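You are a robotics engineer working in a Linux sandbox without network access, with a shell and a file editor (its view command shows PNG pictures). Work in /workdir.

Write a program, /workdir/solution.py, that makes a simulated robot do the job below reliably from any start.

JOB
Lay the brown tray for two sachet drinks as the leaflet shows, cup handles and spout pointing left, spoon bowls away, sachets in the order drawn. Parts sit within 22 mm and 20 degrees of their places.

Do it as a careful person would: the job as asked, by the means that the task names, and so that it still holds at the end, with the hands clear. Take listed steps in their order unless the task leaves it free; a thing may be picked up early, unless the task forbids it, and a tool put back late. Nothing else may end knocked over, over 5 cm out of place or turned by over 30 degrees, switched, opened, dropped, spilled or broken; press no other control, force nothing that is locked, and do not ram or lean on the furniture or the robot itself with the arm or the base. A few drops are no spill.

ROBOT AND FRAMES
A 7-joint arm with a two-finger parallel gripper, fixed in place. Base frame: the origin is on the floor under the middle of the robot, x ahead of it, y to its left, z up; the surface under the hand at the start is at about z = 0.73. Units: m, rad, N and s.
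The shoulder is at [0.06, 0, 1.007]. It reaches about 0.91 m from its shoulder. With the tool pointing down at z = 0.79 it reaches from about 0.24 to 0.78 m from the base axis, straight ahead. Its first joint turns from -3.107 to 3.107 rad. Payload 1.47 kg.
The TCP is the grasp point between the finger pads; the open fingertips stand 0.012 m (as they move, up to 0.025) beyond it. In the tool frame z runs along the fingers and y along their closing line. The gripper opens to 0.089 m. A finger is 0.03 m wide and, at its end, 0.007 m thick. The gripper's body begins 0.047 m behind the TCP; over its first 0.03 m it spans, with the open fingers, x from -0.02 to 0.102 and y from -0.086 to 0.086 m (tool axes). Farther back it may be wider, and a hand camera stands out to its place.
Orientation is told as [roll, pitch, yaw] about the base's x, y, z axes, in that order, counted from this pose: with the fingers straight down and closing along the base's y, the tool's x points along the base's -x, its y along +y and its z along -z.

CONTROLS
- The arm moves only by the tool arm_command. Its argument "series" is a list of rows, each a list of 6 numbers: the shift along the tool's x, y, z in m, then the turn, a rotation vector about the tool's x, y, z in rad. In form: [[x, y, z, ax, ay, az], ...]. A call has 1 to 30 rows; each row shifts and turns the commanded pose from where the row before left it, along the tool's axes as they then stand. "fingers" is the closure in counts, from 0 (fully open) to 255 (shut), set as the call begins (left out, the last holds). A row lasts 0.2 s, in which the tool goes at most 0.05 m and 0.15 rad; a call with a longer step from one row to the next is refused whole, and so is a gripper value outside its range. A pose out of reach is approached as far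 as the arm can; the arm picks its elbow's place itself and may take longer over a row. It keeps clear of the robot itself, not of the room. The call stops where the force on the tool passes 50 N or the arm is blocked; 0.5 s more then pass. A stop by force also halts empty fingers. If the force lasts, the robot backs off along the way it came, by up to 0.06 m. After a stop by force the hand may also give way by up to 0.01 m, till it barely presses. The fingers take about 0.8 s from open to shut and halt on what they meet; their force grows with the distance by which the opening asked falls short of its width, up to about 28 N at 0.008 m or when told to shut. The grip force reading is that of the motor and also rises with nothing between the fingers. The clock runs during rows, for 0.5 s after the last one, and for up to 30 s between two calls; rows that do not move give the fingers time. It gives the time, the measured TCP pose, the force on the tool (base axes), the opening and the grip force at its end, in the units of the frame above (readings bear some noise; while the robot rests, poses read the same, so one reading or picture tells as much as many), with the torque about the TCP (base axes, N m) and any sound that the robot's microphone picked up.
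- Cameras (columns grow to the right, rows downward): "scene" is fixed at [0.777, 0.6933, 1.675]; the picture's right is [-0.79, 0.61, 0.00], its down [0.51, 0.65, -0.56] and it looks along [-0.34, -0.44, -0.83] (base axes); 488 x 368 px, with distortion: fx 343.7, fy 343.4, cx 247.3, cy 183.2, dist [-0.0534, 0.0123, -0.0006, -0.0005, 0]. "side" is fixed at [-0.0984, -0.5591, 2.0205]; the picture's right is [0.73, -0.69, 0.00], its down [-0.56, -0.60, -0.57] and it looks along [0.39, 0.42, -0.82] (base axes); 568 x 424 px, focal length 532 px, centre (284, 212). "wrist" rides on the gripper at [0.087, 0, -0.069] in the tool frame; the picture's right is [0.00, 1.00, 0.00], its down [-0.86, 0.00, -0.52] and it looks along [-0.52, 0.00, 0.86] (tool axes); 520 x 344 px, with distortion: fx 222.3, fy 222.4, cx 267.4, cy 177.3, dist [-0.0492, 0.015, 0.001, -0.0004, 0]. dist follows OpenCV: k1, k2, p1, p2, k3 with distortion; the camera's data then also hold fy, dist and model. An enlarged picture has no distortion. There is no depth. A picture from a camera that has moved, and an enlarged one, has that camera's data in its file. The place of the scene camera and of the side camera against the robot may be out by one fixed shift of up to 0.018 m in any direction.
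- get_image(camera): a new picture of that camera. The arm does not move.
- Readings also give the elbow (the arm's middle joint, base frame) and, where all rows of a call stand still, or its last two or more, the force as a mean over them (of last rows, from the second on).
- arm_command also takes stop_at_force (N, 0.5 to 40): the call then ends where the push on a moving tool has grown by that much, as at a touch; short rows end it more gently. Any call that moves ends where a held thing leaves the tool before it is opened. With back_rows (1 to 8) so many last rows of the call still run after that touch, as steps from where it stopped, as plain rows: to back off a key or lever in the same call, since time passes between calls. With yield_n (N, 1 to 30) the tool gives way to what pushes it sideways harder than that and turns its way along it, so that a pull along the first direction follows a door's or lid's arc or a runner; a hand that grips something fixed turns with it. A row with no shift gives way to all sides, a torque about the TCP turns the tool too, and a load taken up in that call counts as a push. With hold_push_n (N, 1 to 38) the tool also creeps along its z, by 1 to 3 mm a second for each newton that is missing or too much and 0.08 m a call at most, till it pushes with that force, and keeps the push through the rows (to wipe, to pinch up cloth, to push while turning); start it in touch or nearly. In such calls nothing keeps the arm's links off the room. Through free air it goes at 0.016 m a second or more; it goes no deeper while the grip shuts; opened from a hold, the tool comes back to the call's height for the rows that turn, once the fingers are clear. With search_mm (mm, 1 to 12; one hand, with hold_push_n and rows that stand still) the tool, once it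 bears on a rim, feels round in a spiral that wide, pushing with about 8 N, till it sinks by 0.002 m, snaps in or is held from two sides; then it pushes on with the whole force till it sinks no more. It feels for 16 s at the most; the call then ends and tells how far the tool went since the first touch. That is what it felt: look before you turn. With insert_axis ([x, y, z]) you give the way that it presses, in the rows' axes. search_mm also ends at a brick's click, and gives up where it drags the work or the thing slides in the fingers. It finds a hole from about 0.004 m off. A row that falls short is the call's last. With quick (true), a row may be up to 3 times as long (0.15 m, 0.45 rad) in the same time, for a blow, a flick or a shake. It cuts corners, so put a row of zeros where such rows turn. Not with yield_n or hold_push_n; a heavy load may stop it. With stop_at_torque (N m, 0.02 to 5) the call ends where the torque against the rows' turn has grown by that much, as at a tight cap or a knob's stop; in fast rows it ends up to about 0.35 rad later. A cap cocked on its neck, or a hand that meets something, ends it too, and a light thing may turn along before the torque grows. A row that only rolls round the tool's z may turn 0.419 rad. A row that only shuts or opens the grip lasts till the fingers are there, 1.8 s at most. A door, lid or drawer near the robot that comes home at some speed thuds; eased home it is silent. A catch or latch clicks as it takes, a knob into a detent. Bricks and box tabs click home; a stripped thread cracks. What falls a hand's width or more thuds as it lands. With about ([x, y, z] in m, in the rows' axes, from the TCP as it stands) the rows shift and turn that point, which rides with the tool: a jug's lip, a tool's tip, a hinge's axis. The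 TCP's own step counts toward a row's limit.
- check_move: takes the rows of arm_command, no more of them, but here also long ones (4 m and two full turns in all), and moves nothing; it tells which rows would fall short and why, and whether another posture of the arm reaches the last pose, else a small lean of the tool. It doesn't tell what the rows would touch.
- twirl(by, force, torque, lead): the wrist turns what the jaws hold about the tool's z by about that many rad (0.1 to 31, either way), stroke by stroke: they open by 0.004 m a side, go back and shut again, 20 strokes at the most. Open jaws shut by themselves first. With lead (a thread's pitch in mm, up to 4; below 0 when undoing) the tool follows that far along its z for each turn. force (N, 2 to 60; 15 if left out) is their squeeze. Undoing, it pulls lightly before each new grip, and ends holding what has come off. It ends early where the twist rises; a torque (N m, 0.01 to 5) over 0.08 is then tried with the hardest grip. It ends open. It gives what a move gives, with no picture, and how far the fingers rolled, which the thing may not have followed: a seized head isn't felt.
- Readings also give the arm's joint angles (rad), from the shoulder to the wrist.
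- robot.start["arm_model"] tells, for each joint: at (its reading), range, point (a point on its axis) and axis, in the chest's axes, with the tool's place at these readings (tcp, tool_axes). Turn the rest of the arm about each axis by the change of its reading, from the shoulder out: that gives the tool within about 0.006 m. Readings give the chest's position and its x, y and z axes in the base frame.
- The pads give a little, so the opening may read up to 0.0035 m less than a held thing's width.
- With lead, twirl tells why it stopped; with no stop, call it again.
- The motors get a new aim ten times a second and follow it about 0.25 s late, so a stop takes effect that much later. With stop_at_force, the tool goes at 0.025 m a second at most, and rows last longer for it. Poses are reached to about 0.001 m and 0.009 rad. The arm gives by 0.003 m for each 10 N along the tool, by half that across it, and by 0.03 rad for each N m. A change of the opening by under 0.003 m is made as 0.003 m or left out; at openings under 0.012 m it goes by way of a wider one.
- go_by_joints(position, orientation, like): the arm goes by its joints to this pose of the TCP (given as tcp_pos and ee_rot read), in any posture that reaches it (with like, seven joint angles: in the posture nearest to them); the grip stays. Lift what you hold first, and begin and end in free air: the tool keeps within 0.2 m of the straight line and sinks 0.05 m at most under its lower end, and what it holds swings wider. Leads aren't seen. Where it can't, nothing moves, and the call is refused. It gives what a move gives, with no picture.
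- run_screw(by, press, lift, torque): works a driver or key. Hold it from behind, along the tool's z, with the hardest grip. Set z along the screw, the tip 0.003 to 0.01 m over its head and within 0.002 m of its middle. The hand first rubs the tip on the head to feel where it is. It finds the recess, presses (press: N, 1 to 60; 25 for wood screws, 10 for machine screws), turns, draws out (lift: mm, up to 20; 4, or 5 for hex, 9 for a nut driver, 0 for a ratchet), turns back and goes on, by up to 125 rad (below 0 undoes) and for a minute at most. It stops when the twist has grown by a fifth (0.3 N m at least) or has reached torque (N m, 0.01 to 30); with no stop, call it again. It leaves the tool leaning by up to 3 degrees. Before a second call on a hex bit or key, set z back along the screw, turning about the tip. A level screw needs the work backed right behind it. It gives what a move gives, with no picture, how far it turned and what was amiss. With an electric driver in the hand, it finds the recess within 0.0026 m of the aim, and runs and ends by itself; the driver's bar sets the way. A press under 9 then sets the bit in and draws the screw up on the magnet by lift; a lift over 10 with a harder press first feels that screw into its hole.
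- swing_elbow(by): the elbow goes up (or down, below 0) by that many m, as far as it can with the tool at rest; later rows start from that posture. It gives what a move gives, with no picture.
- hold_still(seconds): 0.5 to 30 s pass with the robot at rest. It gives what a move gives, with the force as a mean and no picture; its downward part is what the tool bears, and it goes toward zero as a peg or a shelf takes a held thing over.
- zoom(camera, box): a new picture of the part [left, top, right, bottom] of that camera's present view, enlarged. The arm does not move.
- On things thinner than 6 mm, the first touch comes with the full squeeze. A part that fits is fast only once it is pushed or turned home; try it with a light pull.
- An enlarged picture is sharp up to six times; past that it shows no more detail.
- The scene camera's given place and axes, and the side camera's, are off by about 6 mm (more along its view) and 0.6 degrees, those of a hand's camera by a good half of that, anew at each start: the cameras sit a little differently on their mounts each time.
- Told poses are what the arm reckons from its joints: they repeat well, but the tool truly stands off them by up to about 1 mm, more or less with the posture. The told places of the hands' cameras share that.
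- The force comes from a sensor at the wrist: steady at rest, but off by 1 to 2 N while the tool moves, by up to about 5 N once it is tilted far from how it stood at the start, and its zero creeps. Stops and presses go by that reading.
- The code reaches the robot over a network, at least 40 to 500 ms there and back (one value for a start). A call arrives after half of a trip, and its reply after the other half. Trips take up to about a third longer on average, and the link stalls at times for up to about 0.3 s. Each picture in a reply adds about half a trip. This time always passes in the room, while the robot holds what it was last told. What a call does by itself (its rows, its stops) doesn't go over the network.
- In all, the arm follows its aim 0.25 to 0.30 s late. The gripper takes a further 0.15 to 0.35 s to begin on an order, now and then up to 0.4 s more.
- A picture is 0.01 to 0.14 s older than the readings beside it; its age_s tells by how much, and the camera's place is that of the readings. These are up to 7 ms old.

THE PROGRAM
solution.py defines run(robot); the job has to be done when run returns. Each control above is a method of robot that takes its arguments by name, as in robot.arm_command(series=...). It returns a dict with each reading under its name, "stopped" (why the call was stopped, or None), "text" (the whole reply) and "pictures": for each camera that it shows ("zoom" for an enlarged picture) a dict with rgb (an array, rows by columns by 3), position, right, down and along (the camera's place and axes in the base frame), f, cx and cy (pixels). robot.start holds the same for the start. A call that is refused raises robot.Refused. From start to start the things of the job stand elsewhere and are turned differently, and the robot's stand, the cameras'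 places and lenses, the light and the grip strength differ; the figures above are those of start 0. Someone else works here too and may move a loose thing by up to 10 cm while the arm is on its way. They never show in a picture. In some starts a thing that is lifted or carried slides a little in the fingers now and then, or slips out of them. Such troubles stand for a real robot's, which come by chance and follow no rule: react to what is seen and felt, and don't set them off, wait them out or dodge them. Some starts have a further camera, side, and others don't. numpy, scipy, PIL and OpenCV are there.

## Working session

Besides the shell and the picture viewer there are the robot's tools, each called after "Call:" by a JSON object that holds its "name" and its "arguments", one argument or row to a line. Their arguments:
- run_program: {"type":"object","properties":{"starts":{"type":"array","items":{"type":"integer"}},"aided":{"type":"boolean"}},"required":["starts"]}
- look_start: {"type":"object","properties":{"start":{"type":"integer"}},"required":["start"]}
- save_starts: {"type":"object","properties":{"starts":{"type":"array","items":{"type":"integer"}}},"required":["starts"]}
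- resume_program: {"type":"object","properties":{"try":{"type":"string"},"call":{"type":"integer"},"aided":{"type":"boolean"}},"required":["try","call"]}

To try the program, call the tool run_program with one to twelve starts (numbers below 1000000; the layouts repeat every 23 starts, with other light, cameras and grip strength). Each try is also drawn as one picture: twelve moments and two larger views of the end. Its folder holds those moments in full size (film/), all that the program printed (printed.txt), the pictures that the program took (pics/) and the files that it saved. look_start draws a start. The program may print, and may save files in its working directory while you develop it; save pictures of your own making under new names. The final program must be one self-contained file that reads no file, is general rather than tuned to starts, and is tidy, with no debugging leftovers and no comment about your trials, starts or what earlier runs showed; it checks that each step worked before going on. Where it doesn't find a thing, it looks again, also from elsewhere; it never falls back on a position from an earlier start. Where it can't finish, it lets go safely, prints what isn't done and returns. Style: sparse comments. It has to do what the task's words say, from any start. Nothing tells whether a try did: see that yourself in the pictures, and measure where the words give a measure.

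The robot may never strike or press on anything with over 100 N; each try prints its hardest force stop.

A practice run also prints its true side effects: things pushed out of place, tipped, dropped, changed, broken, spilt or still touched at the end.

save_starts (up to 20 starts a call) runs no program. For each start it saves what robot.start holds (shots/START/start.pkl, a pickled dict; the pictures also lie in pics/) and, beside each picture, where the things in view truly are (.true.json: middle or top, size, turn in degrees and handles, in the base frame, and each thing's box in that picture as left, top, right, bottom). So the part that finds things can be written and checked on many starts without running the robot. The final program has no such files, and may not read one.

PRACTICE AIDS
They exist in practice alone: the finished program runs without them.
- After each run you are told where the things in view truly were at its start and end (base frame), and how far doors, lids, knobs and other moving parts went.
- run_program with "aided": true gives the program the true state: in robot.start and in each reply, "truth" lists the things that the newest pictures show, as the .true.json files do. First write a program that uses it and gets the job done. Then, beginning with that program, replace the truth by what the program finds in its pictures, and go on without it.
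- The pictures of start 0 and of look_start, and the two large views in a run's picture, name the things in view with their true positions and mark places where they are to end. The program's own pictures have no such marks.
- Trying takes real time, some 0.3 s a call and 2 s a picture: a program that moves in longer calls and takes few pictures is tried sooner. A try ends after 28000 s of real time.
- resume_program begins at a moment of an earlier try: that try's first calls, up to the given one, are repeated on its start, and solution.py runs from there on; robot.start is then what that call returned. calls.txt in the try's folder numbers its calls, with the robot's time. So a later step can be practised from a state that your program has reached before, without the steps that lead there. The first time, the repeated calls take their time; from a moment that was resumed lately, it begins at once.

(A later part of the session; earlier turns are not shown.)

Call:
{"name": "run_program", "arguments": {
  "starts": [847,848,849,850,851,852,853,854,855,856,857,858]
}}

```text
start 847: the program ran to its end; ended at 1062 s after 545 calls; force stops 0; side effects: none; picture: runs/077_start847/film.png
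truly, at the start (base frame, m): serving tray middle [0.42, -0.16, 0.74], turned -90.0 degrees; saucer middle [0.304, 0.325, 0.739], turned 179.0 degrees; cup middle [0.479, 0.145, 0.76], turned -25.0 degrees; spoon middle [0.467, 0.265, 0.809], turned -157.0 degrees; saucer middle [0.277, -0.511, 0.739], turned -22.0 degrees; cup middle [0.479, -0.464, 0.76], turned 25.0 degrees; spoon middle [0.469, 0.285, 0.809], turned 140.0 degrees; sachet rack middle [0.465, -0.603, 0.746], turned -86.0 degrees; orange sachet middle [0.646, -0.475, 0.775], turned -90.0 degrees; lemon sachet middle [0.582, -0.475, 0.775], turned -90.0 degrees; berry sachet middle [0.614, -0.475, 0.775], turned -90.0 degrees; hot water pot middle [0.672, 0.234, 0.776], turned 138.0 degrees; pot lid middle [0.556, 0.402, 0.743], turned -83.0 degrees; sugar bowl middle [0.639, -0.557, 0.757], turned -88.0 degrees; sugar lid middle [0.295, -0.666, 0.743], turned -86.0 degrees; leaflet middle [0.747, -0.134, 0.863], turned -98.0 degrees
truly, at the end (base frame, m): serving tray middle [0.42, -0.16, 0.74], turned -90.0 degrees; saucer middle [0.362, -0.02, 0.744], turned 133.0 degrees; cup middle [0.367, -0.004, 0.77], turned 88.0 degrees; spoon middle [0.381, -0.336, 0.742], turned 0.0 degrees; saucer middle [0.358, -0.231, 0.744], turned 98.0 degrees; cup middle [0.36, -0.222, 0.77], turned 89.0 degrees; spoon middle [0.378, -0.128, 0.742], turned 1.0 degrees; sachet rack middle [0.508, -0.019, 0.751], turned -2.0 degrees; orange sachet middle [0.509, 0.015, 0.78], turned 178.0 degrees; lemon sachet middle [0.508, -0.021, 0.78], turned -2.0 degrees; berry sachet middle [0.507, -0.052, 0.78], turned -1.0 degrees; hot water pot middle [0.512, -0.21, 0.781], turned -90.0 degrees; pot lid middle [0.513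, -0.204, 0.834], turned -159.0 degrees; sugar bowl middle [0.519, -0.33, 0.762], turned -72.0 degrees; sugar lid middle [0.52, -0.33, 0.797], turned -41.0 degrees; leaflet middle [0.747, -0.134, 0.863], turned -98.0 degrees
truly, parts that move: light switch rocker turns from -7 (shut) to 7 (open) degrees: 7 at the start, 7 to 7 on the way, 7 at the end
right spoon: the fingers met something
The tray is laid.

start 848: the program ran to its end; ended at 979 s after 547 calls; force stops 0; side effects: none; picture: runs/077_start848/film.png
truly, at the start (base frame, m): serving tray middle [0.42, 0.04, 0.74], turned -90.0 degrees; saucer middle [0.302, 0.365, 0.739], turned -86.0 degrees; cup middle [0.487, 0.35, 0.76], turned -21.0 degrees; spoon middle [0.487, 0.493, 0.809], turned -168.0 degrees; saucer middle [0.281, -0.329, 0.739], turned -170.0 degrees; cup middle [0.453, -0.266, 0.76], turned 12.0 degrees; spoon middle [0.492, 0.513, 0.809], turned 130.0 degrees; sachet rack middle [0.531, -0.426, 0.746], turned -111.0 degrees; orange sachet middle [0.646, -0.275, 0.775], turned -90.0 degrees; lemon sachet middle [0.582, -0.275, 0.775], turned -90.0 degrees; berry sachet middle [0.614, -0.275, 0.775], turned -90.0 degrees; hot water pot middle [0.665, 0.379, 0.776], turned -66.0 degrees; pot lid middle [0.345, 0.514, 0.744], turned -76.0 degrees; sugar bowl middle [0.65, -0.429, 0.757], turned -173.0 degrees; sugar lid middle [0.366, -0.48, 0.743], turned 59.0 degrees; leaflet middle [0.739, 0.008, 0.863], turned -101.0 degrees
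truly, at the end (base frame, m): serving tray middle [0.42, 0.04, 0.74], turned -90.0 degrees; saucer middle [0.358, 0.175, 0.744], turned 168.0 degrees; cup middle [0.362, 0.191, 0.77], turned 90.0 degrees; spoon middle [0.379, -0.135, 0.742], turned -1.0 degrees; saucer middle [0.363, -0.032, 0.744], turned -170.0 degrees; cup middle [0.364, -0.023, 0.77], turned 91.0 degrees; spoon middle [0.377, 0.074, 0.742], turned 1.0 degrees; sachet rack middle [0.5, 0.183, 0.751], turned 0.0 degrees; orange sachet middle [0.5, 0.214, 0.78], turned 0.0 degrees; lemon sachet middle [0.501, 0.182, 0.78], turned 0.0 degrees; berry sachet middle [0.5, 0.15, 0.78], turned 1.0 degrees; hot water pot middle [0.509, -0.009, 0.781], turned -90.0 degrees; pot lid middle [0.509, -0.005, 0.834], turned -136.0 degrees; sugar bowl middle [0.516, -0.131, 0.762], turned -158.0 degrees; sugar lid middle [0.517, -0.13, 0.797], turned 104.0 degrees; spoon pot middle [0.503, 0.5, 0.78], turned -102.0 degrees
left spoon: it slipped in the fingers
The tray is laid.

start 849: the program ran to its end; ended at 968 s after 542 calls; force stops 0; side effects: none; picture: runs/077_start849/film.png
truly, at the start (base frame, m): serving tray middle [0.47, -0.06, 0.74], turned -90.0 degrees; saucer middle [0.359, 0.271, 0.739], turned -94.0 degrees; cup middle [0.568, 0.248, 0.76], turned -21.0 degrees; spoon middle [0.529, 0.39, 0.809], turned -159.0 degrees; saucer middle [0.362, -0.444, 0.739], turned -93.0 degrees; cup middle [0.529, -0.364, 0.76], turned 25.0 degrees; spoon middle [0.532, 0.411, 0.809], turned 139.0 degrees; sachet rack middle [0.493, -0.581, 0.746], turned 88.0 degrees; orange sachet middle [0.696, -0.375, 0.775], turned -90.0 degrees; lemon sachet middle [0.632, -0.375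, 0.775], turned -90.0 degrees; berry sachet middle [0.664, -0.375, 0.775], turned -90.0 degrees; hot water pot middle [0.783, 0.29, 0.776], turned -71.0 degrees; pot lid middle [0.392, 0.45, 0.743], turned -150.0 degrees; sugar bowl middle [0.578, -0.492, 0.757], turned 87.0 degrees; sugar lid middle [0.33, -0.581, 0.743], turned -112.0 degrees
truly, at the end (base frame, m): serving tray middle [0.47, -0.06, 0.74], turned -90.0 degrees; saucer middle [0.407, 0.076, 0.744], turned 177.0 degrees; cup middle [0.41, 0.089, 0.77], turned 91.0 degrees; spoon middle [0.426, -0.235, 0.742], turned 0.0 degrees; saucer middle [0.408, -0.129, 0.744], turned 11.0 degrees; cup middle [0.409, -0.121, 0.77], turned 88.0 degrees; spoon middle [0.424, -0.025, 0.742], turned -1.0 degrees; sachet rack middle [0.543, 0.081, 0.751], turned -180.0 degrees; orange sachet middle [0.543, 0.114, 0.78], turned 0.0 degrees; lemon sachet middle [0.544, 0.081, 0.78], turned 0.0 degrees; berry sachet middle [0.544, 0.05, 0.78], turned 2.0 degrees; hot water pot middle [0.558, -0.109, 0.781], turned -90.0 degrees; pot lid middle [0.558, -0.106, 0.834], turned 137.0 degrees; sugar bowl middle [0.565, -0.231, 0.762], turned 101.0 degrees; sugar lid middle [0.566, -0.231, 0.797], turned -85.0 degrees; spoon pot middle [0.544, 0.4, 0.78], turned -92.0 degrees
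truly, parts that move: light switch rocker turns from -7 (shut) to 7 (open) degrees: 7 at the start, 7 to 7 on the way, 7 at the end
pot lid: it slipped in the fingers
The tray is laid.

start 850: the program ran to its end; ended at 837 s after 524 calls; force stops 0; side effects: none; picture: runs/077_start850/film.png
truly, at the start (base frame, m): serving tray middle [0.42, -0.01, 0.74], turned -90.0 degrees; saucer middle [0.289, 0.337, 0.739], turned -70.0 degrees; cup middle [0.516, 0.301, 0.76], turned -34.0 degrees; spoon middle [0.466, 0.453, 0.809], turned -139.0 degrees; saucer middle [0.292, -0.332, 0.739], turned 176.0 degrees; cup middle [0.479, -0.314, 0.76], turned 25.0 degrees; spoon middle [0.462, 0.474, 0.809], turned 159.0 degrees; sachet rack middle [0.407, -0.487, 0.746], turned -76.0 degrees; orange sachet middle [0.646, -0.325, 0.775], turned -90.0 degrees; lemon sachet middle [0.582, -0.325, 0.775], turned -90.0 degrees; berry sachet middle [0.614, -0.325, 0.775], turned -90.0 degrees; hot water pot middle [0.679, 0.286, 0.776], turned -129.0 degrees; pot lid middle [0.303, 0.495, 0.743], turned -78.0 degrees; sugar bowl middle [0.619, -0.425, 0.757], turned -72.0 degrees; sugar lid middle [0.53, -0.475, 0.743], turned -167.0 degrees; spoon pot middle [0.478, 0.467, 0.78], turned -73.0 degrees
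truly, at the end (base frame, m): serving tray middle [0.42, -0.01, 0.74], turned -90.0 degrees; saucer middle [0.359, 0.126, 0.744], turned -159.0 degrees; cup middle [0.362, 0.141, 0.77], turned 90.0 degrees; spoon middle [0.377, -0.185, 0.742], turned 0.0 degrees; saucer middle [0.361, -0.081, 0.744], turned -123.0 degrees; cup middle [0.363, -0.071, 0.77], turned 92.0 degrees; spoon middle [0.375, 0.025, 0.742], turned 0.0 degrees; sachet rack middle [0.503, 0.136, 0.751], turned 0.0 degrees; orange sachet middle [0.503, 0.166, 0.78], turned 0.0 degrees; lemon sachet middle [0.504, 0.137, 0.78], turned 0.0 degrees; berry sachet middle [0.503, 0.104, 0.78], turned 0.0 degrees; hot water pot middle [0.509, -0.057, 0.781], turned -89.0 degrees; pot lid middle [0.508, -0.052, 0.834], turned -138.0 degrees; sugar bowl middle [0.518, -0.18, 0.762], turned -42.0 degrees; sugar lid middle [0.519, -0.18, 0.797], turned -138.0 degrees; spoon pot middle [0.477, 0.468, 0.78], turned -72.0 degrees
The tray is laid.

start 851: the program ran to its end; ended at 971 s after 526 calls; force stops 0; side effects: none; picture: runs/077_start851/film.png
truly, at the start (base frame, m): serving tray middle [0.47, 0.04, 0.74], turned -90.0 degrees; saucer middle [0.362, 0.399, 0.739], turned -95.0 degrees; cup middle [0.543, 0.352, 0.76], turned 5.0 degrees; spoon middle [0.515, 0.509, 0.809], turned -130.0 degrees; saucer middle [0.353, -0.288, 0.739], turned -86.0 degrees; cup middle [0.529, -0.264, 0.76], turned 25.0 degrees; spoon middle [0.507, 0.529, 0.809], turned 167.0 degrees; sachet rack middle [0.506, -0.427, 0.746], turned -169.0 degrees; orange sachet middle [0.696, -0.275, 0.775], turned -90.0 degrees; lemon sachet middle [0.632, -0.275, 0.775], turned -90.0 degrees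; berry sachet middle [0.664, -0.275, 0.775], turned -90.0 degrees; hot water pot middle [0.715, 0.337, 0.776], turned 107.0 degrees; pot lid middle [0.737, 0.477, 0.743], turned 37.0 degrees; sugar bowl middle [0.614, -0.462, 0.757], turned 21.0 degrees; sugar lid middle [0.39, -0.449, 0.743], turned 19.0 degrees
truly, at the end (base frame, m): serving tray middle [0.47, 0.04, 0.74], turned -90.0 degrees; saucer middle [0.408, 0.174, 0.744], turned 158.0 degrees; cup middle [0.411, 0.188, 0.77], turned 86.0 degrees; spoon middle [0.427, -0.137, 0.742], turned 0.0 degrees; saucer middle [0.409, -0.03, 0.744], turned -12.0 degrees; cup middle [0.41, -0.022, 0.77], turned 89.0 degrees; spoon middle [0.425, 0.074, 0.742], turned 1.0 degrees; sachet rack middle [0.548, 0.181, 0.751], turned 0.0 degrees; orange sachet middle [0.548, 0.213, 0.78], turned -2.0 degrees; lemon sachet middle [0.55, 0.179, 0.78], turned 0.0 degrees; berry sachet middle [0.549, 0.148, 0.78], turned 1.0 degrees; hot water pot middle [0.559, -0.009, 0.781], turned -90.0 degrees; pot lid middle [0.558, -0.004, 0.834], turned -22.0 degrees; sugar bowl middle [0.564, -0.131, 0.762], turned 51.0 degrees; sugar lid middle [0.564, -0.131, 0.797], turned 65.0 degrees; spoon pot middle [0.518, 0.529, 0.78], turned -57.0 degrees
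The tray is laid.

start 852: the program ran to its end; ended at 834 s after 525 calls; force stops 0; side effects: none; picture: runs/077_start852/film.png
truly, at the start (base frame, m): serving tray middle [0.432, -0.024, 0.74], turned -88.0 degrees; saucer middle [0.285, 0.407, 0.739], turned 108.0 degrees; cup middle [0.5, 0.303, 0.76], turned 4.0 degrees; spoon middle [0.481, 0.416, 0.809], turned -162.0 degrees; saucer middle [0.298, -0.363, 0.739], turned -92.0 degrees; cup middle [0.483, -0.348, 0.76], turned -6.0 degrees; spoon middle [0.484, 0.437, 0.809], turned 136.0 degrees; sachet rack middle [0.447, -0.507, 0.746], turned 159.0 degrees; orange sachet middle [0.646, -0.325, 0.775], turned -90.0 degrees; lemon sachet middle [0.582, -0.325, 0.775], turned -90.0 degrees; berry sachet middle [0.614, -0.325, 0.775], turned -90.0 degrees; hot water pot middle [0.68, 0.373, 0.776], turned -38.0 degrees; pot lid middle [0.4, 0.558, 0.743], turned -106.0 degrees; sugar bowl middle [0.647, -0.428, 0.757], turned -111.0 degrees; sugar lid middle [0.312, -0.534, 0.743], turned -50.0 degrees; leaflet middle [0.728, -0.049, 0.863], turned -97.0 degrees
truly, at the end (base frame, m): serving tray middle [0.432, -0.024, 0.74], turned -88.0 degrees; saucer middle [0.367, 0.11, 0.744], turned -11.0 degrees; cup middle [0.372, 0.124, 0.77], turned 91.0 degrees; spoon middle [0.399, -0.2, 0.742], turned 2.0 degrees; saucer middle [0.374, -0.097, 0.744], turned 1.0 degrees; cup middle [0.378, -0.087, 0.77], turned 92.0 degrees; spoon middle [0.388, 0.01, 0.742], turned 2.0 degrees; sachet rack middle [0.509, 0.124, 0.751], turned -179.0 degrees; orange sachet middle [0.509, 0.158, 0.78], turned 1.0 degrees; lemon sachet middle [0.51, 0.126, 0.78], turned 1.0 degrees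; berry sachet middle [0.511, 0.093, 0.78], turned 2.0 degrees; hot water pot middle [0.523, -0.067, 0.781], turned -87.0 degrees; pot lid middle [0.524, -0.062, 0.834], turned -179.0 degrees; sugar bowl middle [0.534, -0.189, 0.762], turned -95.0 degrees; sugar lid middle [0.534, -0.188, 0.797], turned -17.0 degrees; spoon pot middle [0.496, 0.424, 0.78], turned -97.0 degrees
The tray is laid.

start 853: the program ran to its end; ended at 831 s after 523 calls; force stops 0; side effects: none; picture: runs/077_start853/film.png
truly, at the start (base frame, m): serving tray middle [0.42, 0.09, 0.74], turned -90.0 degrees; saucer middle [0.301, 0.438, 0.739], turned -87.0 degrees; cup middle [0.507, 0.396, 0.76], turned 2.0 degrees; spoon middle [0.455, 0.515, 0.809], turned -156.0 degrees; saucer middle [0.281, -0.259, 0.739], turned -90.0 degrees; cup middle [0.466, -0.239, 0.76], turned 20.0 degrees; spoon middle [0.457, 0.536, 0.809], turned 142.0 degrees; sachet rack middle [0.441, -0.396, 0.746], turned 147.0 degrees; orange sachet middle [0.646, -0.225, 0.775], turned -90.0 degrees; lemon sachet middle [0.582, -0.225, 0.775], turned -90.0 degrees; berry sachet middle [0.614, -0.225, 0.775], turned -90.0 degrees; hot water pot middle [0.646, 0.482, 0.776], turned -88.0 degrees; pot lid middle [0.401, 0.649, 0.743], turned 45.0 degrees; sugar bowl middle [0.559, -0.397, 0.757], turned -178.0 degrees; sugar lid middle [0.301, -0.396, 0.743], turned -174.0 degrees; leaflet middle [0.716, 0.08, 0.863], turned -99.0 degrees
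truly, at the end (base frame, m): serving tray middle [0.42, 0.09, 0.74], turned -90.0 degrees; saucer middle [0.358, 0.228, 0.744], turned 153.0 degrees; cup middle [0.361, 0.243, 0.77], turned 90.0 degrees; spoon middle [0.376, -0.084, 0.742], turned 0.0 degrees; saucer middle [0.359, 0.022, 0.744], turned 29.0 degrees; cup middle [0.36, 0.031, 0.77], turned 90.0 degrees; spoon middle [0.375, 0.129, 0.742], turned -1.0 degrees; sachet rack middle [0.491, 0.238, 0.751], turned 180.0 degrees; orange sachet middle [0.491, 0.268, 0.78], turned -1.0 degrees; lemon sachet middle [0.491, 0.237, 0.78], turned 0.0 degrees; berry sachet middle [0.491, 0.205, 0.78], turned 1.0 degrees; hot water pot middle [0.506, 0.044, 0.781], turned -90.0 degrees; pot lid middle [0.505, 0.047, 0.834], turned -14.0 degrees; sugar bowl middle [0.514, -0.078, 0.762], turned -147.0 degrees; sugar lid middle [0.514, -0.078, 0.797], turned -129.0 degrees; leaflet middle [0.716, 0.08, 0.863], turned -99.0 degrees
The tray is laid.

start 854: the program ran to its end; ended at 1241 s after 642 calls; force stops 0; side effects: none; picture: runs/077_start854/film.png
truly, at the start (base frame, m): serving tray middle [0.47, -0.01, 0.74], turned -90.0 degrees; saucer middle [0.351, 0.325, 0.739], turned -96.0 degrees; cup middle [0.529, 0.295, 0.76], turned -25.0 degrees; spoon middle [0.537, 0.426, 0.809], turned -178.0 degrees; saucer middle [0.342, -0.399, 0.739], turned 107.0 degrees; cup middle [0.529, -0.314, 0.76], turned 25.0 degrees; spoon middle [0.546, 0.445, 0.809], turned 120.0 degrees; sachet rack middle [0.817, -0.324, 0.746], turned 76.0 degrees; orange sachet middle [0.696, -0.325, 0.775], turned -90.0 degrees; lemon sachet middle [0.632, -0.325, 0.775], turned -90.0 degrees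; berry sachet middle [0.664, -0.325, 0.775], turned -90.0 degrees; hot water pot middle [0.756, 0.365, 0.776], turned -30.0 degrees; pot lid middle [0.327, 0.491, 0.744], turned -109.0 degrees; sugar bowl middle [0.556, -0.504, 0.757], turned -61.0 degrees; sugar lid middle [0.426, -0.567, 0.743], turned 137.0 degrees; spoon pot middle [0.555, 0.43, 0.78], turned -112.0 degrees
truly, at the end (base frame, m): serving tray middle [0.47, -0.01, 0.74], turned -90.0 degrees; saucer middle [0.407, 0.129, 0.744], turned 157.0 degrees; cup middle [0.412, 0.144, 0.77], turned 88.0 degrees; spoon middle [0.429, -0.182, 0.742], turned -4.0 degrees; saucer middle [0.408, -0.078, 0.744], turned -163.0 degrees; cup middle [0.41, -0.069, 0.77], turned 90.0 degrees; spoon middle [0.426, 0.022, 0.742], turned 2.0 degrees; sachet rack middle [0.55, 0.135, 0.751], turned -180.0 degrees; orange sachet middle [0.551, 0.165, 0.78], turned -1.0 degrees; lemon sachet middle [0.551, 0.133, 0.78], turned 0.0 degrees; berry sachet middle [0.551, 0.104, 0.78], turned 1.0 degrees; hot water pot middle [0.56, -0.058, 0.781], turned -90.0 degrees; pot lid middle [0.56, -0.053, 0.834], turned -170.0 degrees; sugar bowl middle [0.566, -0.181, 0.762], turned -35.0 degrees; sugar lid middle [0.567, -0.18, 0.797], turned -177.0 degrees; spoon pot middle [0.555, 0.433, 0.78], turned -108.0 degrees
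truly, parts that move: light switch rocker turns from -7 (shut) to 7 (open) degrees: 7 at the start, 7 to 7 on the way, 7 at the end
left spoon: it slipped in the fingers
sugar bowl: it slipped in the fingers
rack: the fingers met something
rack: no way to move it
rack: no way to move it
pot lid: it slipped in the fingers
The tray is laid.

start 855: the program ran to its end; ended at 862 s after 542 calls; force stops 0; side effects: none; picture: runs/077_start855/film.png
truly, at the start (base frame, m): serving tray middle [0.455, -0.069, 0.74], turned -88.0 degrees; saucer middle [0.303, 0.314, 0.739], turned -101.0 degrees; cup middle [0.476, 0.242, 0.76], turned -18.0 degrees; spoon middle [0.48, 0.369, 0.809], turned -158.0 degrees; saucer middle [0.291, -0.44, 0.739], turned -101.0 degrees; cup middle [0.451, -0.395, 0.76], turned 77.0 degrees; spoon middle [0.482, 0.39, 0.809], turned 139.0 degrees; sachet rack middle [0.56, -0.532, 0.746], turned -171.0 degrees; orange sachet middle [0.646, -0.375, 0.775], turned -90.0 degrees; lemon sachet middle [0.582, -0.375, 0.775], turned -90.0 degrees; berry sachet middle [0.614, -0.375, 0.775], turned -90.0 degrees; hot water pot middle [0.65, 0.363, 0.776], turned 150.0 degrees; pot lid middle [0.284, 0.511, 0.743], turned 62.0 degrees; sugar bowl middle [0.665, -0.505, 0.757], turned -66.0 degrees; sugar lid middle [0.308, -0.593, 0.743], turned -54.0 degrees; spoon pot middle [0.495, 0.379, 0.78], turned -93.0 degrees
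truly, at the end (base frame, m): serving tray middle [0.455, -0.069, 0.74], turned -88.0 degrees; saucer middle [0.392, 0.068, 0.744], turned -159.0 degrees; cup middle [0.397, 0.085, 0.77], turned 88.0 degrees; spoon middle [0.42, -0.245, 0.742], turned 1.0 degrees; saucer middle [0.398, -0.141, 0.744], turned 6.0 degrees; cup middle [0.398, -0.131, 0.77], turned 91.0 degrees; spoon middle [0.41, -0.035, 0.742], turned 1.0 degrees; sachet rack middle [0.534, 0.078, 0.751], turned -178.0 degrees; orange sachet middle [0.533, 0.108, 0.78], turned 2.0 degrees; lemon sachet middle [0.535, 0.076, 0.78], turned 2.0 degrees; berry sachet middle [0.536, 0.044, 0.78], turned 2.0 degrees; hot water pot middle [0.547, -0.114, 0.781], turned -89.0 degrees; pot lid middle [0.547, -0.109, 0.834], turned -6.0 degrees; sugar bowl middle [0.556, -0.236, 0.762], turned 41.0 degrees; sugar lid middle [0.557, -0.236, 0.797], turned -22.0 degrees; spoon pot middle [0.495, 0.379, 0.78], turned -93.0 degrees
truly, parts that move: light switch rocker turns from -7 (shut) to 7 (open) degrees: 7 at the start, 7 to 7 on the way, 7 at the end
sugar bowl: it has been moved
The tray is laid.

start 856: the program ran to its end; ended at 928 s after 545 calls; force stops 0; side effects: none; picture: runs/077_start856/film.png
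truly, at the start (base frame, m): serving tray middle [0.47, -0.06, 0.74], turned -90.0 degrees; saucer middle [0.346, 0.3, 0.739], turned -95.0 degrees; cup middle [0.548, 0.249, 0.76], turned -20.0 degrees; spoon middle [0.507, 0.392, 0.809], turned -161.0 degrees; saucer middle [0.353, -0.399, 0.739], turned -96.0 degrees; cup middle [0.532, -0.372, 0.76], turned 29.0 degrees; spoon middle [0.511, 0.413, 0.809], turned 137.0 degrees; sachet rack middle [0.46, -0.547, 0.746], turned -104.0 degrees; orange sachet middle [0.696, -0.375, 0.775], turned -90.0 degrees; lemon sachet middle [0.632, -0.375, 0.775], turned -90.0 degrees; berry sachet middle [0.664, -0.375, 0.775], turned -90.0 degrees; hot water pot middle [0.714, 0.255, 0.776], turned -7.0 degrees; pot lid middle [0.642, 0.436, 0.744], turned -63.0 degrees; sugar bowl middle [0.741, -0.486, 0.757], turned -54.0 degrees; sugar lid middle [0.323, -0.573, 0.743], turned -18.0 degrees; spoon pot middle [0.523, 0.401, 0.78], turned -95.0 degrees
truly, at the end (base frame, m): serving tray middle [0.47, -0.06, 0.74], turned -90.0 degrees; saucer middle [0.41, 0.077, 0.744], turned -170.0 degrees; cup middle [0.413, 0.093, 0.77], turned 89.0 degrees; spoon middle [0.429, -0.233, 0.742], turned 1.0 degrees; saucer middle [0.41, -0.13, 0.744], turned -6.0 degrees; cup middle [0.409, -0.121, 0.77], turned 90.0 degrees; spoon middle [0.426, -0.025, 0.742], turned 1.0 degrees; sachet rack middle [0.548, 0.085, 0.751], turned 0.0 degrees; orange sachet middle [0.548, 0.115, 0.78], turned 0.0 degrees; lemon sachet middle [0.548, 0.083, 0.78], turned 0.0 degrees; berry sachet middle [0.548, 0.054, 0.78], turned 1.0 degrees; hot water pot middle [0.558, -0.106, 0.781], turned -90.0 degrees; pot lid middle [0.558, -0.1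, 0.834], turned -118.0 degrees; sugar bowl middle [0.564, -0.228, 0.762], turned -70.0 degrees; sugar lid middle [0.564, -0.227, 0.797], turned 12.0 degrees; spoon pot middle [0.523, 0.404, 0.78], turned -91.0 degrees
truly, parts that move: light switch rocker turns from -7 (shut) to 7 (open) degrees: 7 at the start, 7 to 7 on the way, 7 at the end
pot lid: it has been moved
The tray is laid.

start 857: the program ran to its end; ended at 878 s after 528 calls; force stops 0; side effects: none; picture: runs/077_start857/film.png
truly, at the start (base frame, m): serving tray middle [0.42, 0.09, 0.74], turned -90.0 degrees; saucer middle [0.311, 0.425, 0.739], turned -95.0 degrees; cup middle [0.479, 0.394, 0.76], turned -25.0 degrees; spoon middle [0.49, 0.516, 0.809], turned -157.0 degrees; saucer middle [0.304, -0.235, 0.739], turned -99.0 degrees; cup middle [0.479, -0.214, 0.76], turned 25.0 degrees; spoon middle [0.492, 0.537, 0.809], turned 140.0 degrees; sachet rack middle [0.456, -0.369, 0.746], turned 14.0 degrees; orange sachet middle [0.646, -0.225, 0.775], turned -90.0 degrees; lemon sachet middle [0.582, -0.225, 0.775], turned -90.0 degrees; berry sachet middle [0.614, -0.225, 0.775], turned -90.0 degrees; hot water pot middle [0.696, 0.487, 0.776], turned -141.0 degrees; pot lid middle [0.309, 0.569, 0.744], turned -130.0 degrees; sugar bowl middle [0.688, -0.33, 0.757], turned 142.0 degrees; sugar lid middle [0.292, -0.415, 0.743], turned 128.0 degrees; spoon pot middle [0.505, 0.525, 0.78], turned -92.0 degrees
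truly, at the end (base frame, m): serving tray middle [0.42, 0.09, 0.74], turned -90.0 degrees; saucer middle [0.357, 0.233, 0.744], turned 101.0 degrees; cup middle [0.356, 0.244, 0.77], turned 90.0 degrees; spoon middle [0.376, -0.08, 0.742], turned -1.0 degrees; saucer middle [0.359, 0.024, 0.744], turned -54.0 degrees; cup middle [0.359, 0.033, 0.77], turned 92.0 degrees; spoon middle [0.374, 0.129, 0.742], turned 0.0 degrees; sachet rack middle [0.498, 0.24, 0.751], turned -179.0 degrees; orange sachet middle [0.499, 0.27, 0.78], turned 1.0 degrees; lemon sachet middle [0.499, 0.238, 0.78], turned 1.0 degrees; berry sachet middle [0.498, 0.207, 0.78], turned 1.0 degrees; hot water pot middle [0.508, 0.046, 0.781], turned -89.0 degrees; pot lid middle [0.506, 0.05, 0.834], turned 170.0 degrees; sugar bowl middle [0.515, -0.077, 0.762], turned 158.0 degrees; sugar lid middle [0.515, -0.076, 0.797], turned 173.0 degrees; leaflet middle [0.707, 0.123, 0.863], turned -84.0 degrees
The tray is laid.

start 858: the program ran to its end; ended at 1097 s after 539 calls; force stops 0; side effects: none; picture: runs/077_start858/film.png
truly, at the start (base frame, m): serving tray middle [0.42, 0.04, 0.74], turned -90.0 degrees; saucer middle [0.289, 0.36, 0.739], turned -91.0 degrees; cup middle [0.471, 0.347, 0.76], turned -12.0 degrees; spoon middle [0.476, 0.512, 0.809], turned -144.0 degrees; saucer middle [0.277, -0.313, 0.739], turned -111.0 degrees; cup middle [0.479, -0.264, 0.76], turned 25.0 degrees; spoon middle [0.473, 0.532, 0.809], turned 154.0 degrees; sachet rack middle [0.45, -0.39, 0.746], turned 0.0 degrees; orange sachet middle [0.646, -0.275, 0.775], turned -90.0 degrees; lemon sachet middle [0.582, -0.275, 0.775], turned -90.0 degrees; berry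 sachet middle [0.614, -0.275, 0.775], turned -90.0 degrees; hot water pot middle [0.659, 0.353, 0.776], turned -70.0 degrees; pot lid middle [0.337, 0.547, 0.743], turned -88.0 degrees; sugar bowl middle [0.565, -0.452, 0.757], turned -150.0 degrees; sugar lid middle [0.438, -0.493, 0.743], turned -41.0 degrees; leaflet middle [0.712, -0.006, 0.863], turned -87.0 degrees
truly, at the end (base frame, m): serving tray middle [0.42, 0.04, 0.74], turned -90.0 degrees; saucer middle [0.357, 0.175, 0.744], turned 163.0 degrees; cup middle [0.36, 0.191, 0.77], turned 89.0 degrees; spoon middle [0.376, -0.136, 0.742], turned 0.0 degrees; saucer middle [0.36, -0.031, 0.744], turned -65.0 degrees; cup middle [0.362, -0.022, 0.77], turned 91.0 degrees; spoon middle [0.373, 0.074, 0.742], turned 0.0 degrees; sachet rack middle [0.503, 0.185, 0.751], turned 1.0 degrees; orange sachet middle [0.503, 0.217, 0.78], turned 0.0 degrees; lemon sachet middle [0.503, 0.183, 0.78], turned 1.0 degrees; berry sachet middle [0.504, 0.154, 0.78], turned 1.0 degrees; hot water pot middle [0.507, -0.009, 0.781], turned -89.0 degrees; pot lid middle [0.507, -0.004, 0.834], turned -148.0 degrees; sugar bowl middle [0.517, -0.131, 0.762], turned -119.0 degrees; sugar lid middle [0.518, -0.13, 0.797], turned -11.0 degrees; spoon pot middle [0.488, 0.527, 0.78], turned -75.0 degrees
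pot: the fingers met something
The tray is laid.
```

```bash
cd /workdir && cp solution.py cand_v11.py && rm -rf src_v11 && cp -r src src_v11 && ls runs/077_start847 && cat stats.py | head -60
```

```text
calls.txt
film
film.png
pics
printed.txt
solution.py
import json,glob,collections,pickle
import numpy as np
T=collections.defaultdict(list)
for s in range(23):
    seen={}
    for f in glob.glob(f'shots/{s}/pics/*.true.json'):
        for t in json.load(open(f))['things']:
            seen[(t['name'],tuple(t['centre']))]=t
    for (n,c),t in sorted(seen.items()): T[n].append((s,t))
    d=pickle.load(open(f'shots/{s}/start.pkl','rb'))
    print(s,d['tcp_pos'],d['ee_rot'],list(d['pictures']),d['joint angles'])
for n,l in T.items():
    print(n)
    for s,t in l: print('  ',s,t['centre'],t['size'],t['yaw'],t['tilt'],t['foot_top_z'],t.get('handles',''))
```

View /workdir/runs/077_start853/film.png

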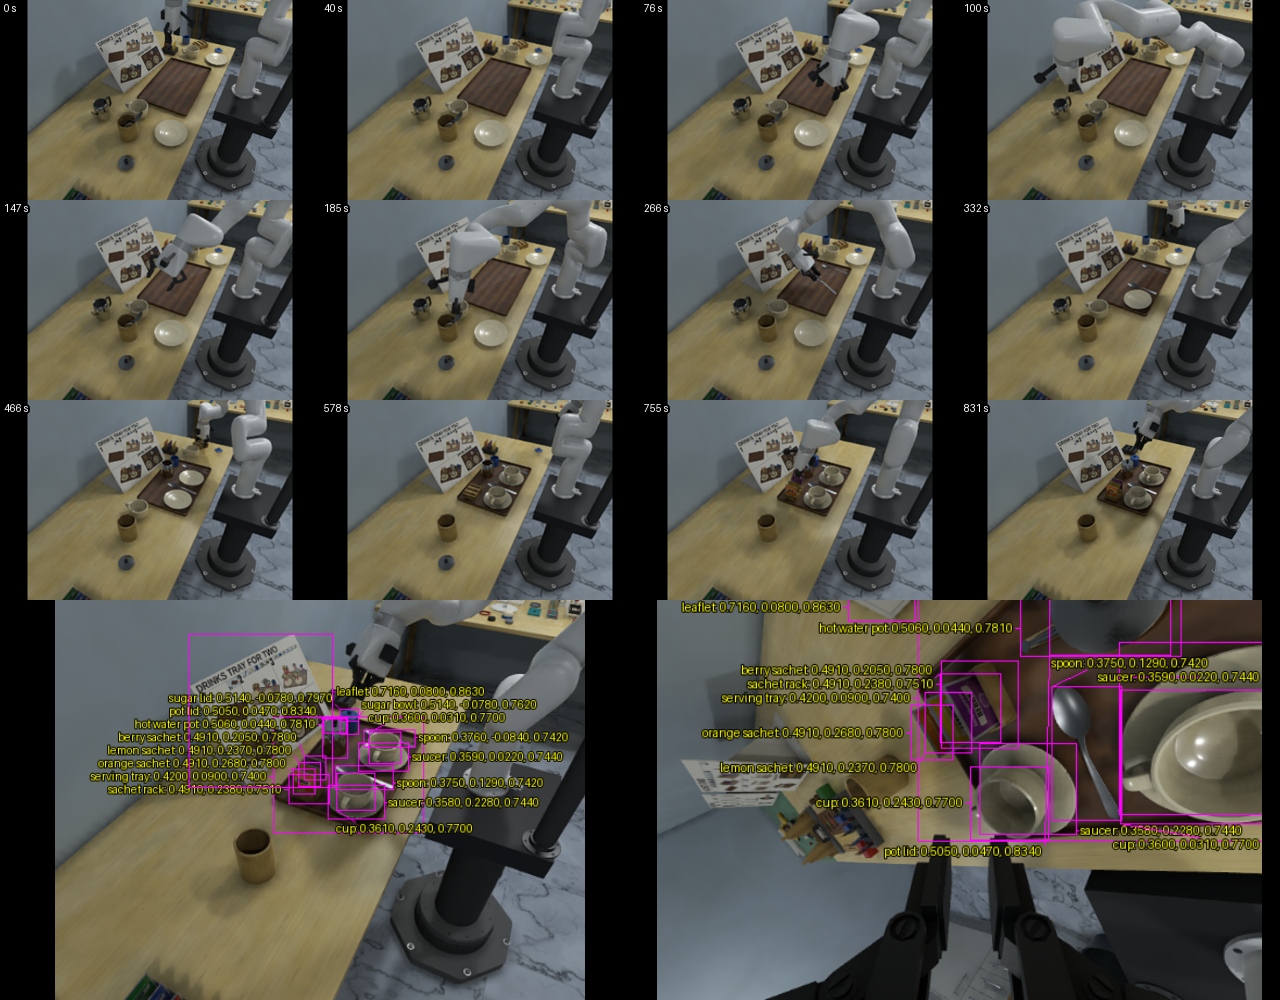

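```bash
cd /workdir && for d in runs/076_*; do echo == $d; cut -c1-170 $d/printed.txt | grep -n -i -E "nowhere|topple|round|trouble|not finished|droop" | head -20; done; cat tpot2.py; cat mkt.sh; cat topple.py; cat x_droop.py; cat mkr.py; cat x_pot.py
```

```text
== runs/076_start13
1:TOPPLE[55] (array([662., 204., 776.]), 78, 78.0)
7:TOPPLE[81] (array([684., 193., 776.]), 0, 152.0)
9:TOPPLE[93] (array([537., 132., 770.]), 90, -93.0)
== runs/076_start3
1:TOPPLE[55] (array([645., 412., 766.]), 91, 114.0)
12:TOPPLE[117] (array([652., 363., 765.]), 90, -141.0)
23:TOPPLE[179] (array([666., 141., 765.]), 91, -88.0)
== runs/076_start821
1:TOPPLE[59] (array([684., 287., 776.]), 0, -32.0)
3:TOPPLE[71] (array([703., 280., 765.]), 90, 169.0)
9:TOPPLE[86] (array([752., 271., 776.]), 0, 10.0)
== runs/076_start838
1:TOPPLE[55] (array([581., 139., 781.]), 57, -88.0)
2:  pot: the pot is nowhere to be seen
exec(open('dry.py').read().split("if __name__=='__main__':\n  for k")[0])
exec(open('tmove.py').read().split('\n',2)[2].split('bad=[]')[0])
N=int(os.environ.get('N',3)); tot=[]; bad=[]
for k in map(int,sys.argv[1:]):
    rng=np.random.default_rng(k+int(os.environ.get('SEED',0))); job=job_of(k); things=job.scene.things; job.spots=[t.p+0.005*UP*(t.kind is TRAY) for t in things if t.kind in(TRAY,SAUCER,CUP)]
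    for step in job.steps[:5]+job.steps[6:7]+(job.steps[7:10]+job.steps[11:] if os.environ.get('LATE') else []): g=job.goal(step); step.part.p,step.part.R=g.p,g.R
    step=job.steps[5]; part=step.part; goal=job.goal(step); p0=part.p.copy()
    if not os.environ.get('LATE'): job.steps[6].part.p=job_of(k).steps[6].part.p
    for _ in range(N):
        for _ in range(500):
            c=p0+rng.uniform(0,1)**2*(goal.p-p0)+rng.uniform(0.04,0.1)*heading(rng.uniform(0,2*PI)); c[2]=ground(c,things)+0.036
            part.R=rz(rng.uniform(0,2*PI))@POT_ON_SIDE[rng.integers(2)]; part.p=c-0.046*part.R[:,2]; part.fallen=True
            b=foot(part); b[:,:3]=part.world(b[:,:3])
            if min((s.distance(t.local(b[:,:3]))-b[:,3]).min() for t in things if t is not part for s in (t.kind.solids[1:] if t.kind is TRAY else t.kind.solids))>0 and c[0]<0.86: break
        res=[]; t0=time.time(); keep=[(t.kind.name,t.p,t.R) for t in things]
        for i in range(3):
            try: p,g=job.route(step,[])
            except Trouble: res.append('NO WAY'); bad.append(dict(k=k,things=keep,me=things.index(part))); break
            res.append('%s(t%.0f,z%.0f,h%.0f)'%('goal' if not g.fallen else 'upright' if g.R[2,2]>0.9 else 'lying',np.degrees(np.arccos(-p.grip.R[2,2])),1e3*(p.grip.p+(tip_reach(0.069)-0.012)*p.grip.R[:,2])[2],100*(p.carry[0][0,2]-TABLE))); part.p,part.R=g.p,g.R
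            if not g.fallen: break
        R=keep[things.index(part)][2]
        print(k,(c[:2]*1e3).round(),'r %.0f'%(1e3*np.hypot(*c[:2])),'mouth %.0f'%np.degrees(wrap(azimuth(R[:,2])-azimuth(c))),*res,'%.0fs'%(time.time()-t0),flush=True); tot.append(res[-1]!='NO WAY')
print(np.mean(tot),len(tot)); pickle.dump(bad,open('data/badpot_%s.pkl'%sys.argv[1],'wb'))
# usage: sh mkt.sh ROUNDS FULL
sh mk.sh dev >/dev/null; echo "ROUNDS, FULL = $1, $2" >> solution.py; cat topple.py >> solution.py; python3 -m py_compile solution.py


# dev only: topples the pot, so that the recovery can be practised
TOP = dict(rng=None, left=ROUNDS, round=0)
def topple(job, step):
    rng, arm, sc, part = TOP['rng'], job.arm, job.scene, step.part
    sc.inspect(part); tray = sc.all(TRAY)[0]; others = [t for t in sc.things if t is not part]
    for _ in range(300):
        p = np.array([rng.uniform(0.55, 0.72), tray.p[1] + rng.uniform(0.15, 0.45), 0]); p[2] = ground(p, sc.things)
        b = np.array([[*(p + 0.06 * UP), 0.05]])
        if clearance(b[None], [t for t in others if t.kind is not TRAY])[0] < 0.0: continue
        g = Thing(POT, p + 0.015 * UP, rz(rng.uniform(0, 2 * PI)))
        if plan := make_plan(arm, part, g, sc.things, []): break
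    job.take(part, plan, False)
    points, axes = plan.carry
    arm.move([plan.pull, points[0]], [plan.R, axes[0]], step=0.015); arm.move(points[1:], axes[1:])
    arm.feel([plan.lower[0][-1] + 0.01 * UP], plan.lower[1][-1:])
    options = [arm.R @ turn(a * Y) for a in rng.permutation([0.85, -0.85])]
    ok = [arm.model.inverse(arm.p[None], R[None])[1][0] and clearance(posed(hand(OPEN), arm.p[None], R[None]), others)[0] > 0 for R in options]
    arm.feel([arm.p], [options[int(np.argmax(ok))]], force=10)
    arm.grip(OPEN)
    arm.width = 0.0
    try: job.lost(part, plan)
    except Trouble: pass
    guess = part.p; sc.look(guess, 0.25, 0.4)
    ts = [t for t in SHOTS[-1]['truth'] if t['name'] == 'hot water pot']
    say('TOPPLE[%d]' % (len(SHOTS) - 1), ts and (np.array(ts[0]['centre']) * 1e3, ts[0].get('tilt'), ts[0].get('yaw')))
    TOP['round'] += 1
def finish(self):
    TOP['rng'] = np.random.default_rng(int(np.asarray(self.robot.start['pictures']['wrist']['rgb'], dtype=np.int64).sum()))
    pot = next(s for s in self.steps if s.name == 'pot'); self.steps = [s for s in self.steps[:6] if s is pot or FULL]
    for step in self.steps[:-1]:
        for _ in range(4):
            with suppress(Trouble):
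                if not self.sits(step): self.lay(step)
    for _ in range(ROUNDS):
        DEV['tag'] = 'pot'
        for _ in range(3):
            with suppress(Trouble): topple(self, pot); break
        pot.troubles, pot.failures = 0, []
        for i in range(7):
            try: self.lay(pot)
            except Trouble as e:
                pot.troubles += 1; say('  pot:', e)
                if 'nowhere' in str(e) or 'no way' in str(e): break
            if self.sits(pot): break
        say('RESULT', self.sits(pot), i + 1)
        if not self.sits(pot): break
Job.finish = finish
def err(f):
    ts = [t for t in SHOTS[-1]['truth'] if t['name'] == 'hot water pot' and 'centre' in t]
    if f.kind.name != 'pot' or not ts: return 0, ''
    return 0, 'err %s truetilt %s yaw %s' % ((f.world([-0.0043, 0, 0.046]) - ts[0]['centre']) * 1e3, ts[0].get('tilt'), ts[0].get('yaw'))
_say = say
def say(*a): (log if str(a[0]).startswith(('  fit', 'SWEEP', '   sound')) else _say)(*a)

_bring = Job.bring
def bring(self, part, plan, goal):
    DEV['held'] = (part, plan, part.R[2, 2] < 0.5)
    try: _bring(self, part, plan, goal)
    finally: DEV['held'] = None
Job.bring = bring
_move = Arm.move
def move(self, points, axes=None, step=0.035, **o):
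    ok = _move(self, points, axes, step, **o)
    if DEV.get('held') and DEV['held'][2] and (len(points) in (2, 20) and step > 0.01 or 'stop_at_force' in o):
        part, plan, _ = DEV['held']; g = plan.grip; C = self.R @ g.R.T; exp = self.p + C @ (np.array([-0.0043, 0, 0.046]) - g.p)
        self.robot.zoom(camera='wrist', box=[0, 0, 520, 344])
        ts = [t for t in SHOTS[-1]['truth'] if t['name'] == 'hot water pot']
        if ts:
            a, b = (exp - self.p) @ self.R, (np.array(ts[0]['centre']) - self.p) @ self.R; pad = np.array([0, 0, tip_reach(0.07) - 0.012])
            ang = np.degrees(wrap(np.arctan2(*(b - pad)[[0, 2]]) - np.arctan2(*(a - pad)[[0, 2]])))
            _say('   held n%d %s z%.0f tooltilt %.0f plan tilt %.0f true tilt %s pivot %.0f slide %.0f w %.1f short %.0f' % (len(points), ok, 1e3 * (g.p + pad[2] * g.R[:, 2])[2], np.degrees(np.arccos(-g.R[2, 2])), np.degrees(np.arccos(min(1, C[2, 2]))), ts[0].get('tilt'), ang, 1e3 * (norm(b - pad) - norm(a - pad)), self.width * 1e3, 1e3 * (self.p - plan.lower[0][-1])[2]))
    return ok
Arm.move = move
"""usage: mkr.py RUN SHOT [PLAN]: dev build that resumes with the scene as it was at that fit; with PLAN, the part is already gripped"""
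import sys,os,pickle,base64,numpy as np
os.system('sh mk.sh dev')
D=pickle.load(open(f'runs/{sys.argv[1]}/shots.pkl','rb')); f=D['shots'][int(sys.argv[2])]['fit']
things=list(f['things']); things[f['me']]=(f['kind'],*f['fit'][:2])
blob=dict(start=D['start'],things=things,first=D['plans'][0]['things'],mount=f['mount'],table=f['table'],plan=D['plans'][int(sys.argv[3])] if sys.argv[3:] else None)
open('solution.py','a').write(f'''
import base64
BLOB = pickle.loads(base64.b64decode({base64.b64encode(pickle.dumps(blob))!r}))
KINDS = {{k.name: k for k in (TRAY, LEAFLET, BEAKER, HOLDER, SPOON, SAUCER, CUP, POT, POT_LID, BOWL, BOWL_LID, RACK, *SACHETS.values())}}
_spy = Spy.__init__
def spy(s, r):
    _spy(s, r)
    for k in ('arm_model', 'chest position'): s.start[k] = BLOB['start'][k]
Spy.__init__ = spy
def prepare(self):
    sc = self.scene; sc.things = [Thing(KINDS[n], p, R, 1.0) for n, p, R in BLOB['first']]
    sc.eyes.mount, sc.eyes.table = BLOB['mount'], BLOB['table']; sc.read_leaflet = lambda: ('orange', 'lemon', 'berry')
    self.steps = self.list_steps(); self.spots = [t.p + 0.005 * UP * (t.kind is TRAY) for t in sc.things if t.kind in (TRAY, SAUCER, CUP)]
    for t, (n, p, R) in zip(sc.things, BLOB['things']): t.p, t.R = p, R
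    if pl := BLOB['plan']:
        part = sc.things[pl['me']]; goal = Thing(part.kind, *pl['goal']); q = self.arm.q; self.arm.q = pl['q']
        plan = make_plan(self.arm, part, goal, sc.things, []); self.arm.q = q
        self.arm.trail = [(p, plan.R) for p in (plan.approach[0], *plan.approach[2:])]
        try: self.bring(part, plan, goal); sc.inspect(part)
        except Trouble as e: say('resumed:', e)
Job.prepare = prepare
''')
if os.environ.get('EXTRA'): open('solution.py','a').write(open(os.environ['EXTRA']).read())

_prep = Job.prepare
def prep(self):
    _prep(self); st = self.steps[5]; st.part.p = np.r_[self.arm.p[:2], TABLE]; st.part.fallen = True; st.part.score = 0; st.troubles = 1; st.tries = 12 - int(LIMIT)
    self.steps = self.steps[:6]
    for s in self.steps[:5]: s.part.score = 1
Job.prepare = prep
_finish = Job.finish
def finish(self):
    while step := self.next_step():
        step.tries += 1
        try: self.lay(step)
        except Trouble as trouble: step.troubles += 1; print(f'{step.name}: {trouble}')
Job.finish = finish
_move = Arm.move
def move(self, points, axes=None, step=0.035, **o):
    ok = _move(self, points, axes, step, **o); log('      move', len(points), ok, 'to', self.p * 1e3, 'short', (self.p - points[-1]) * 1e3, 'z', self.R[:, 2].round(2).tolist(), 'w %.1f' % (self.width * 1e3)); return ok
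Arm.move = move
```

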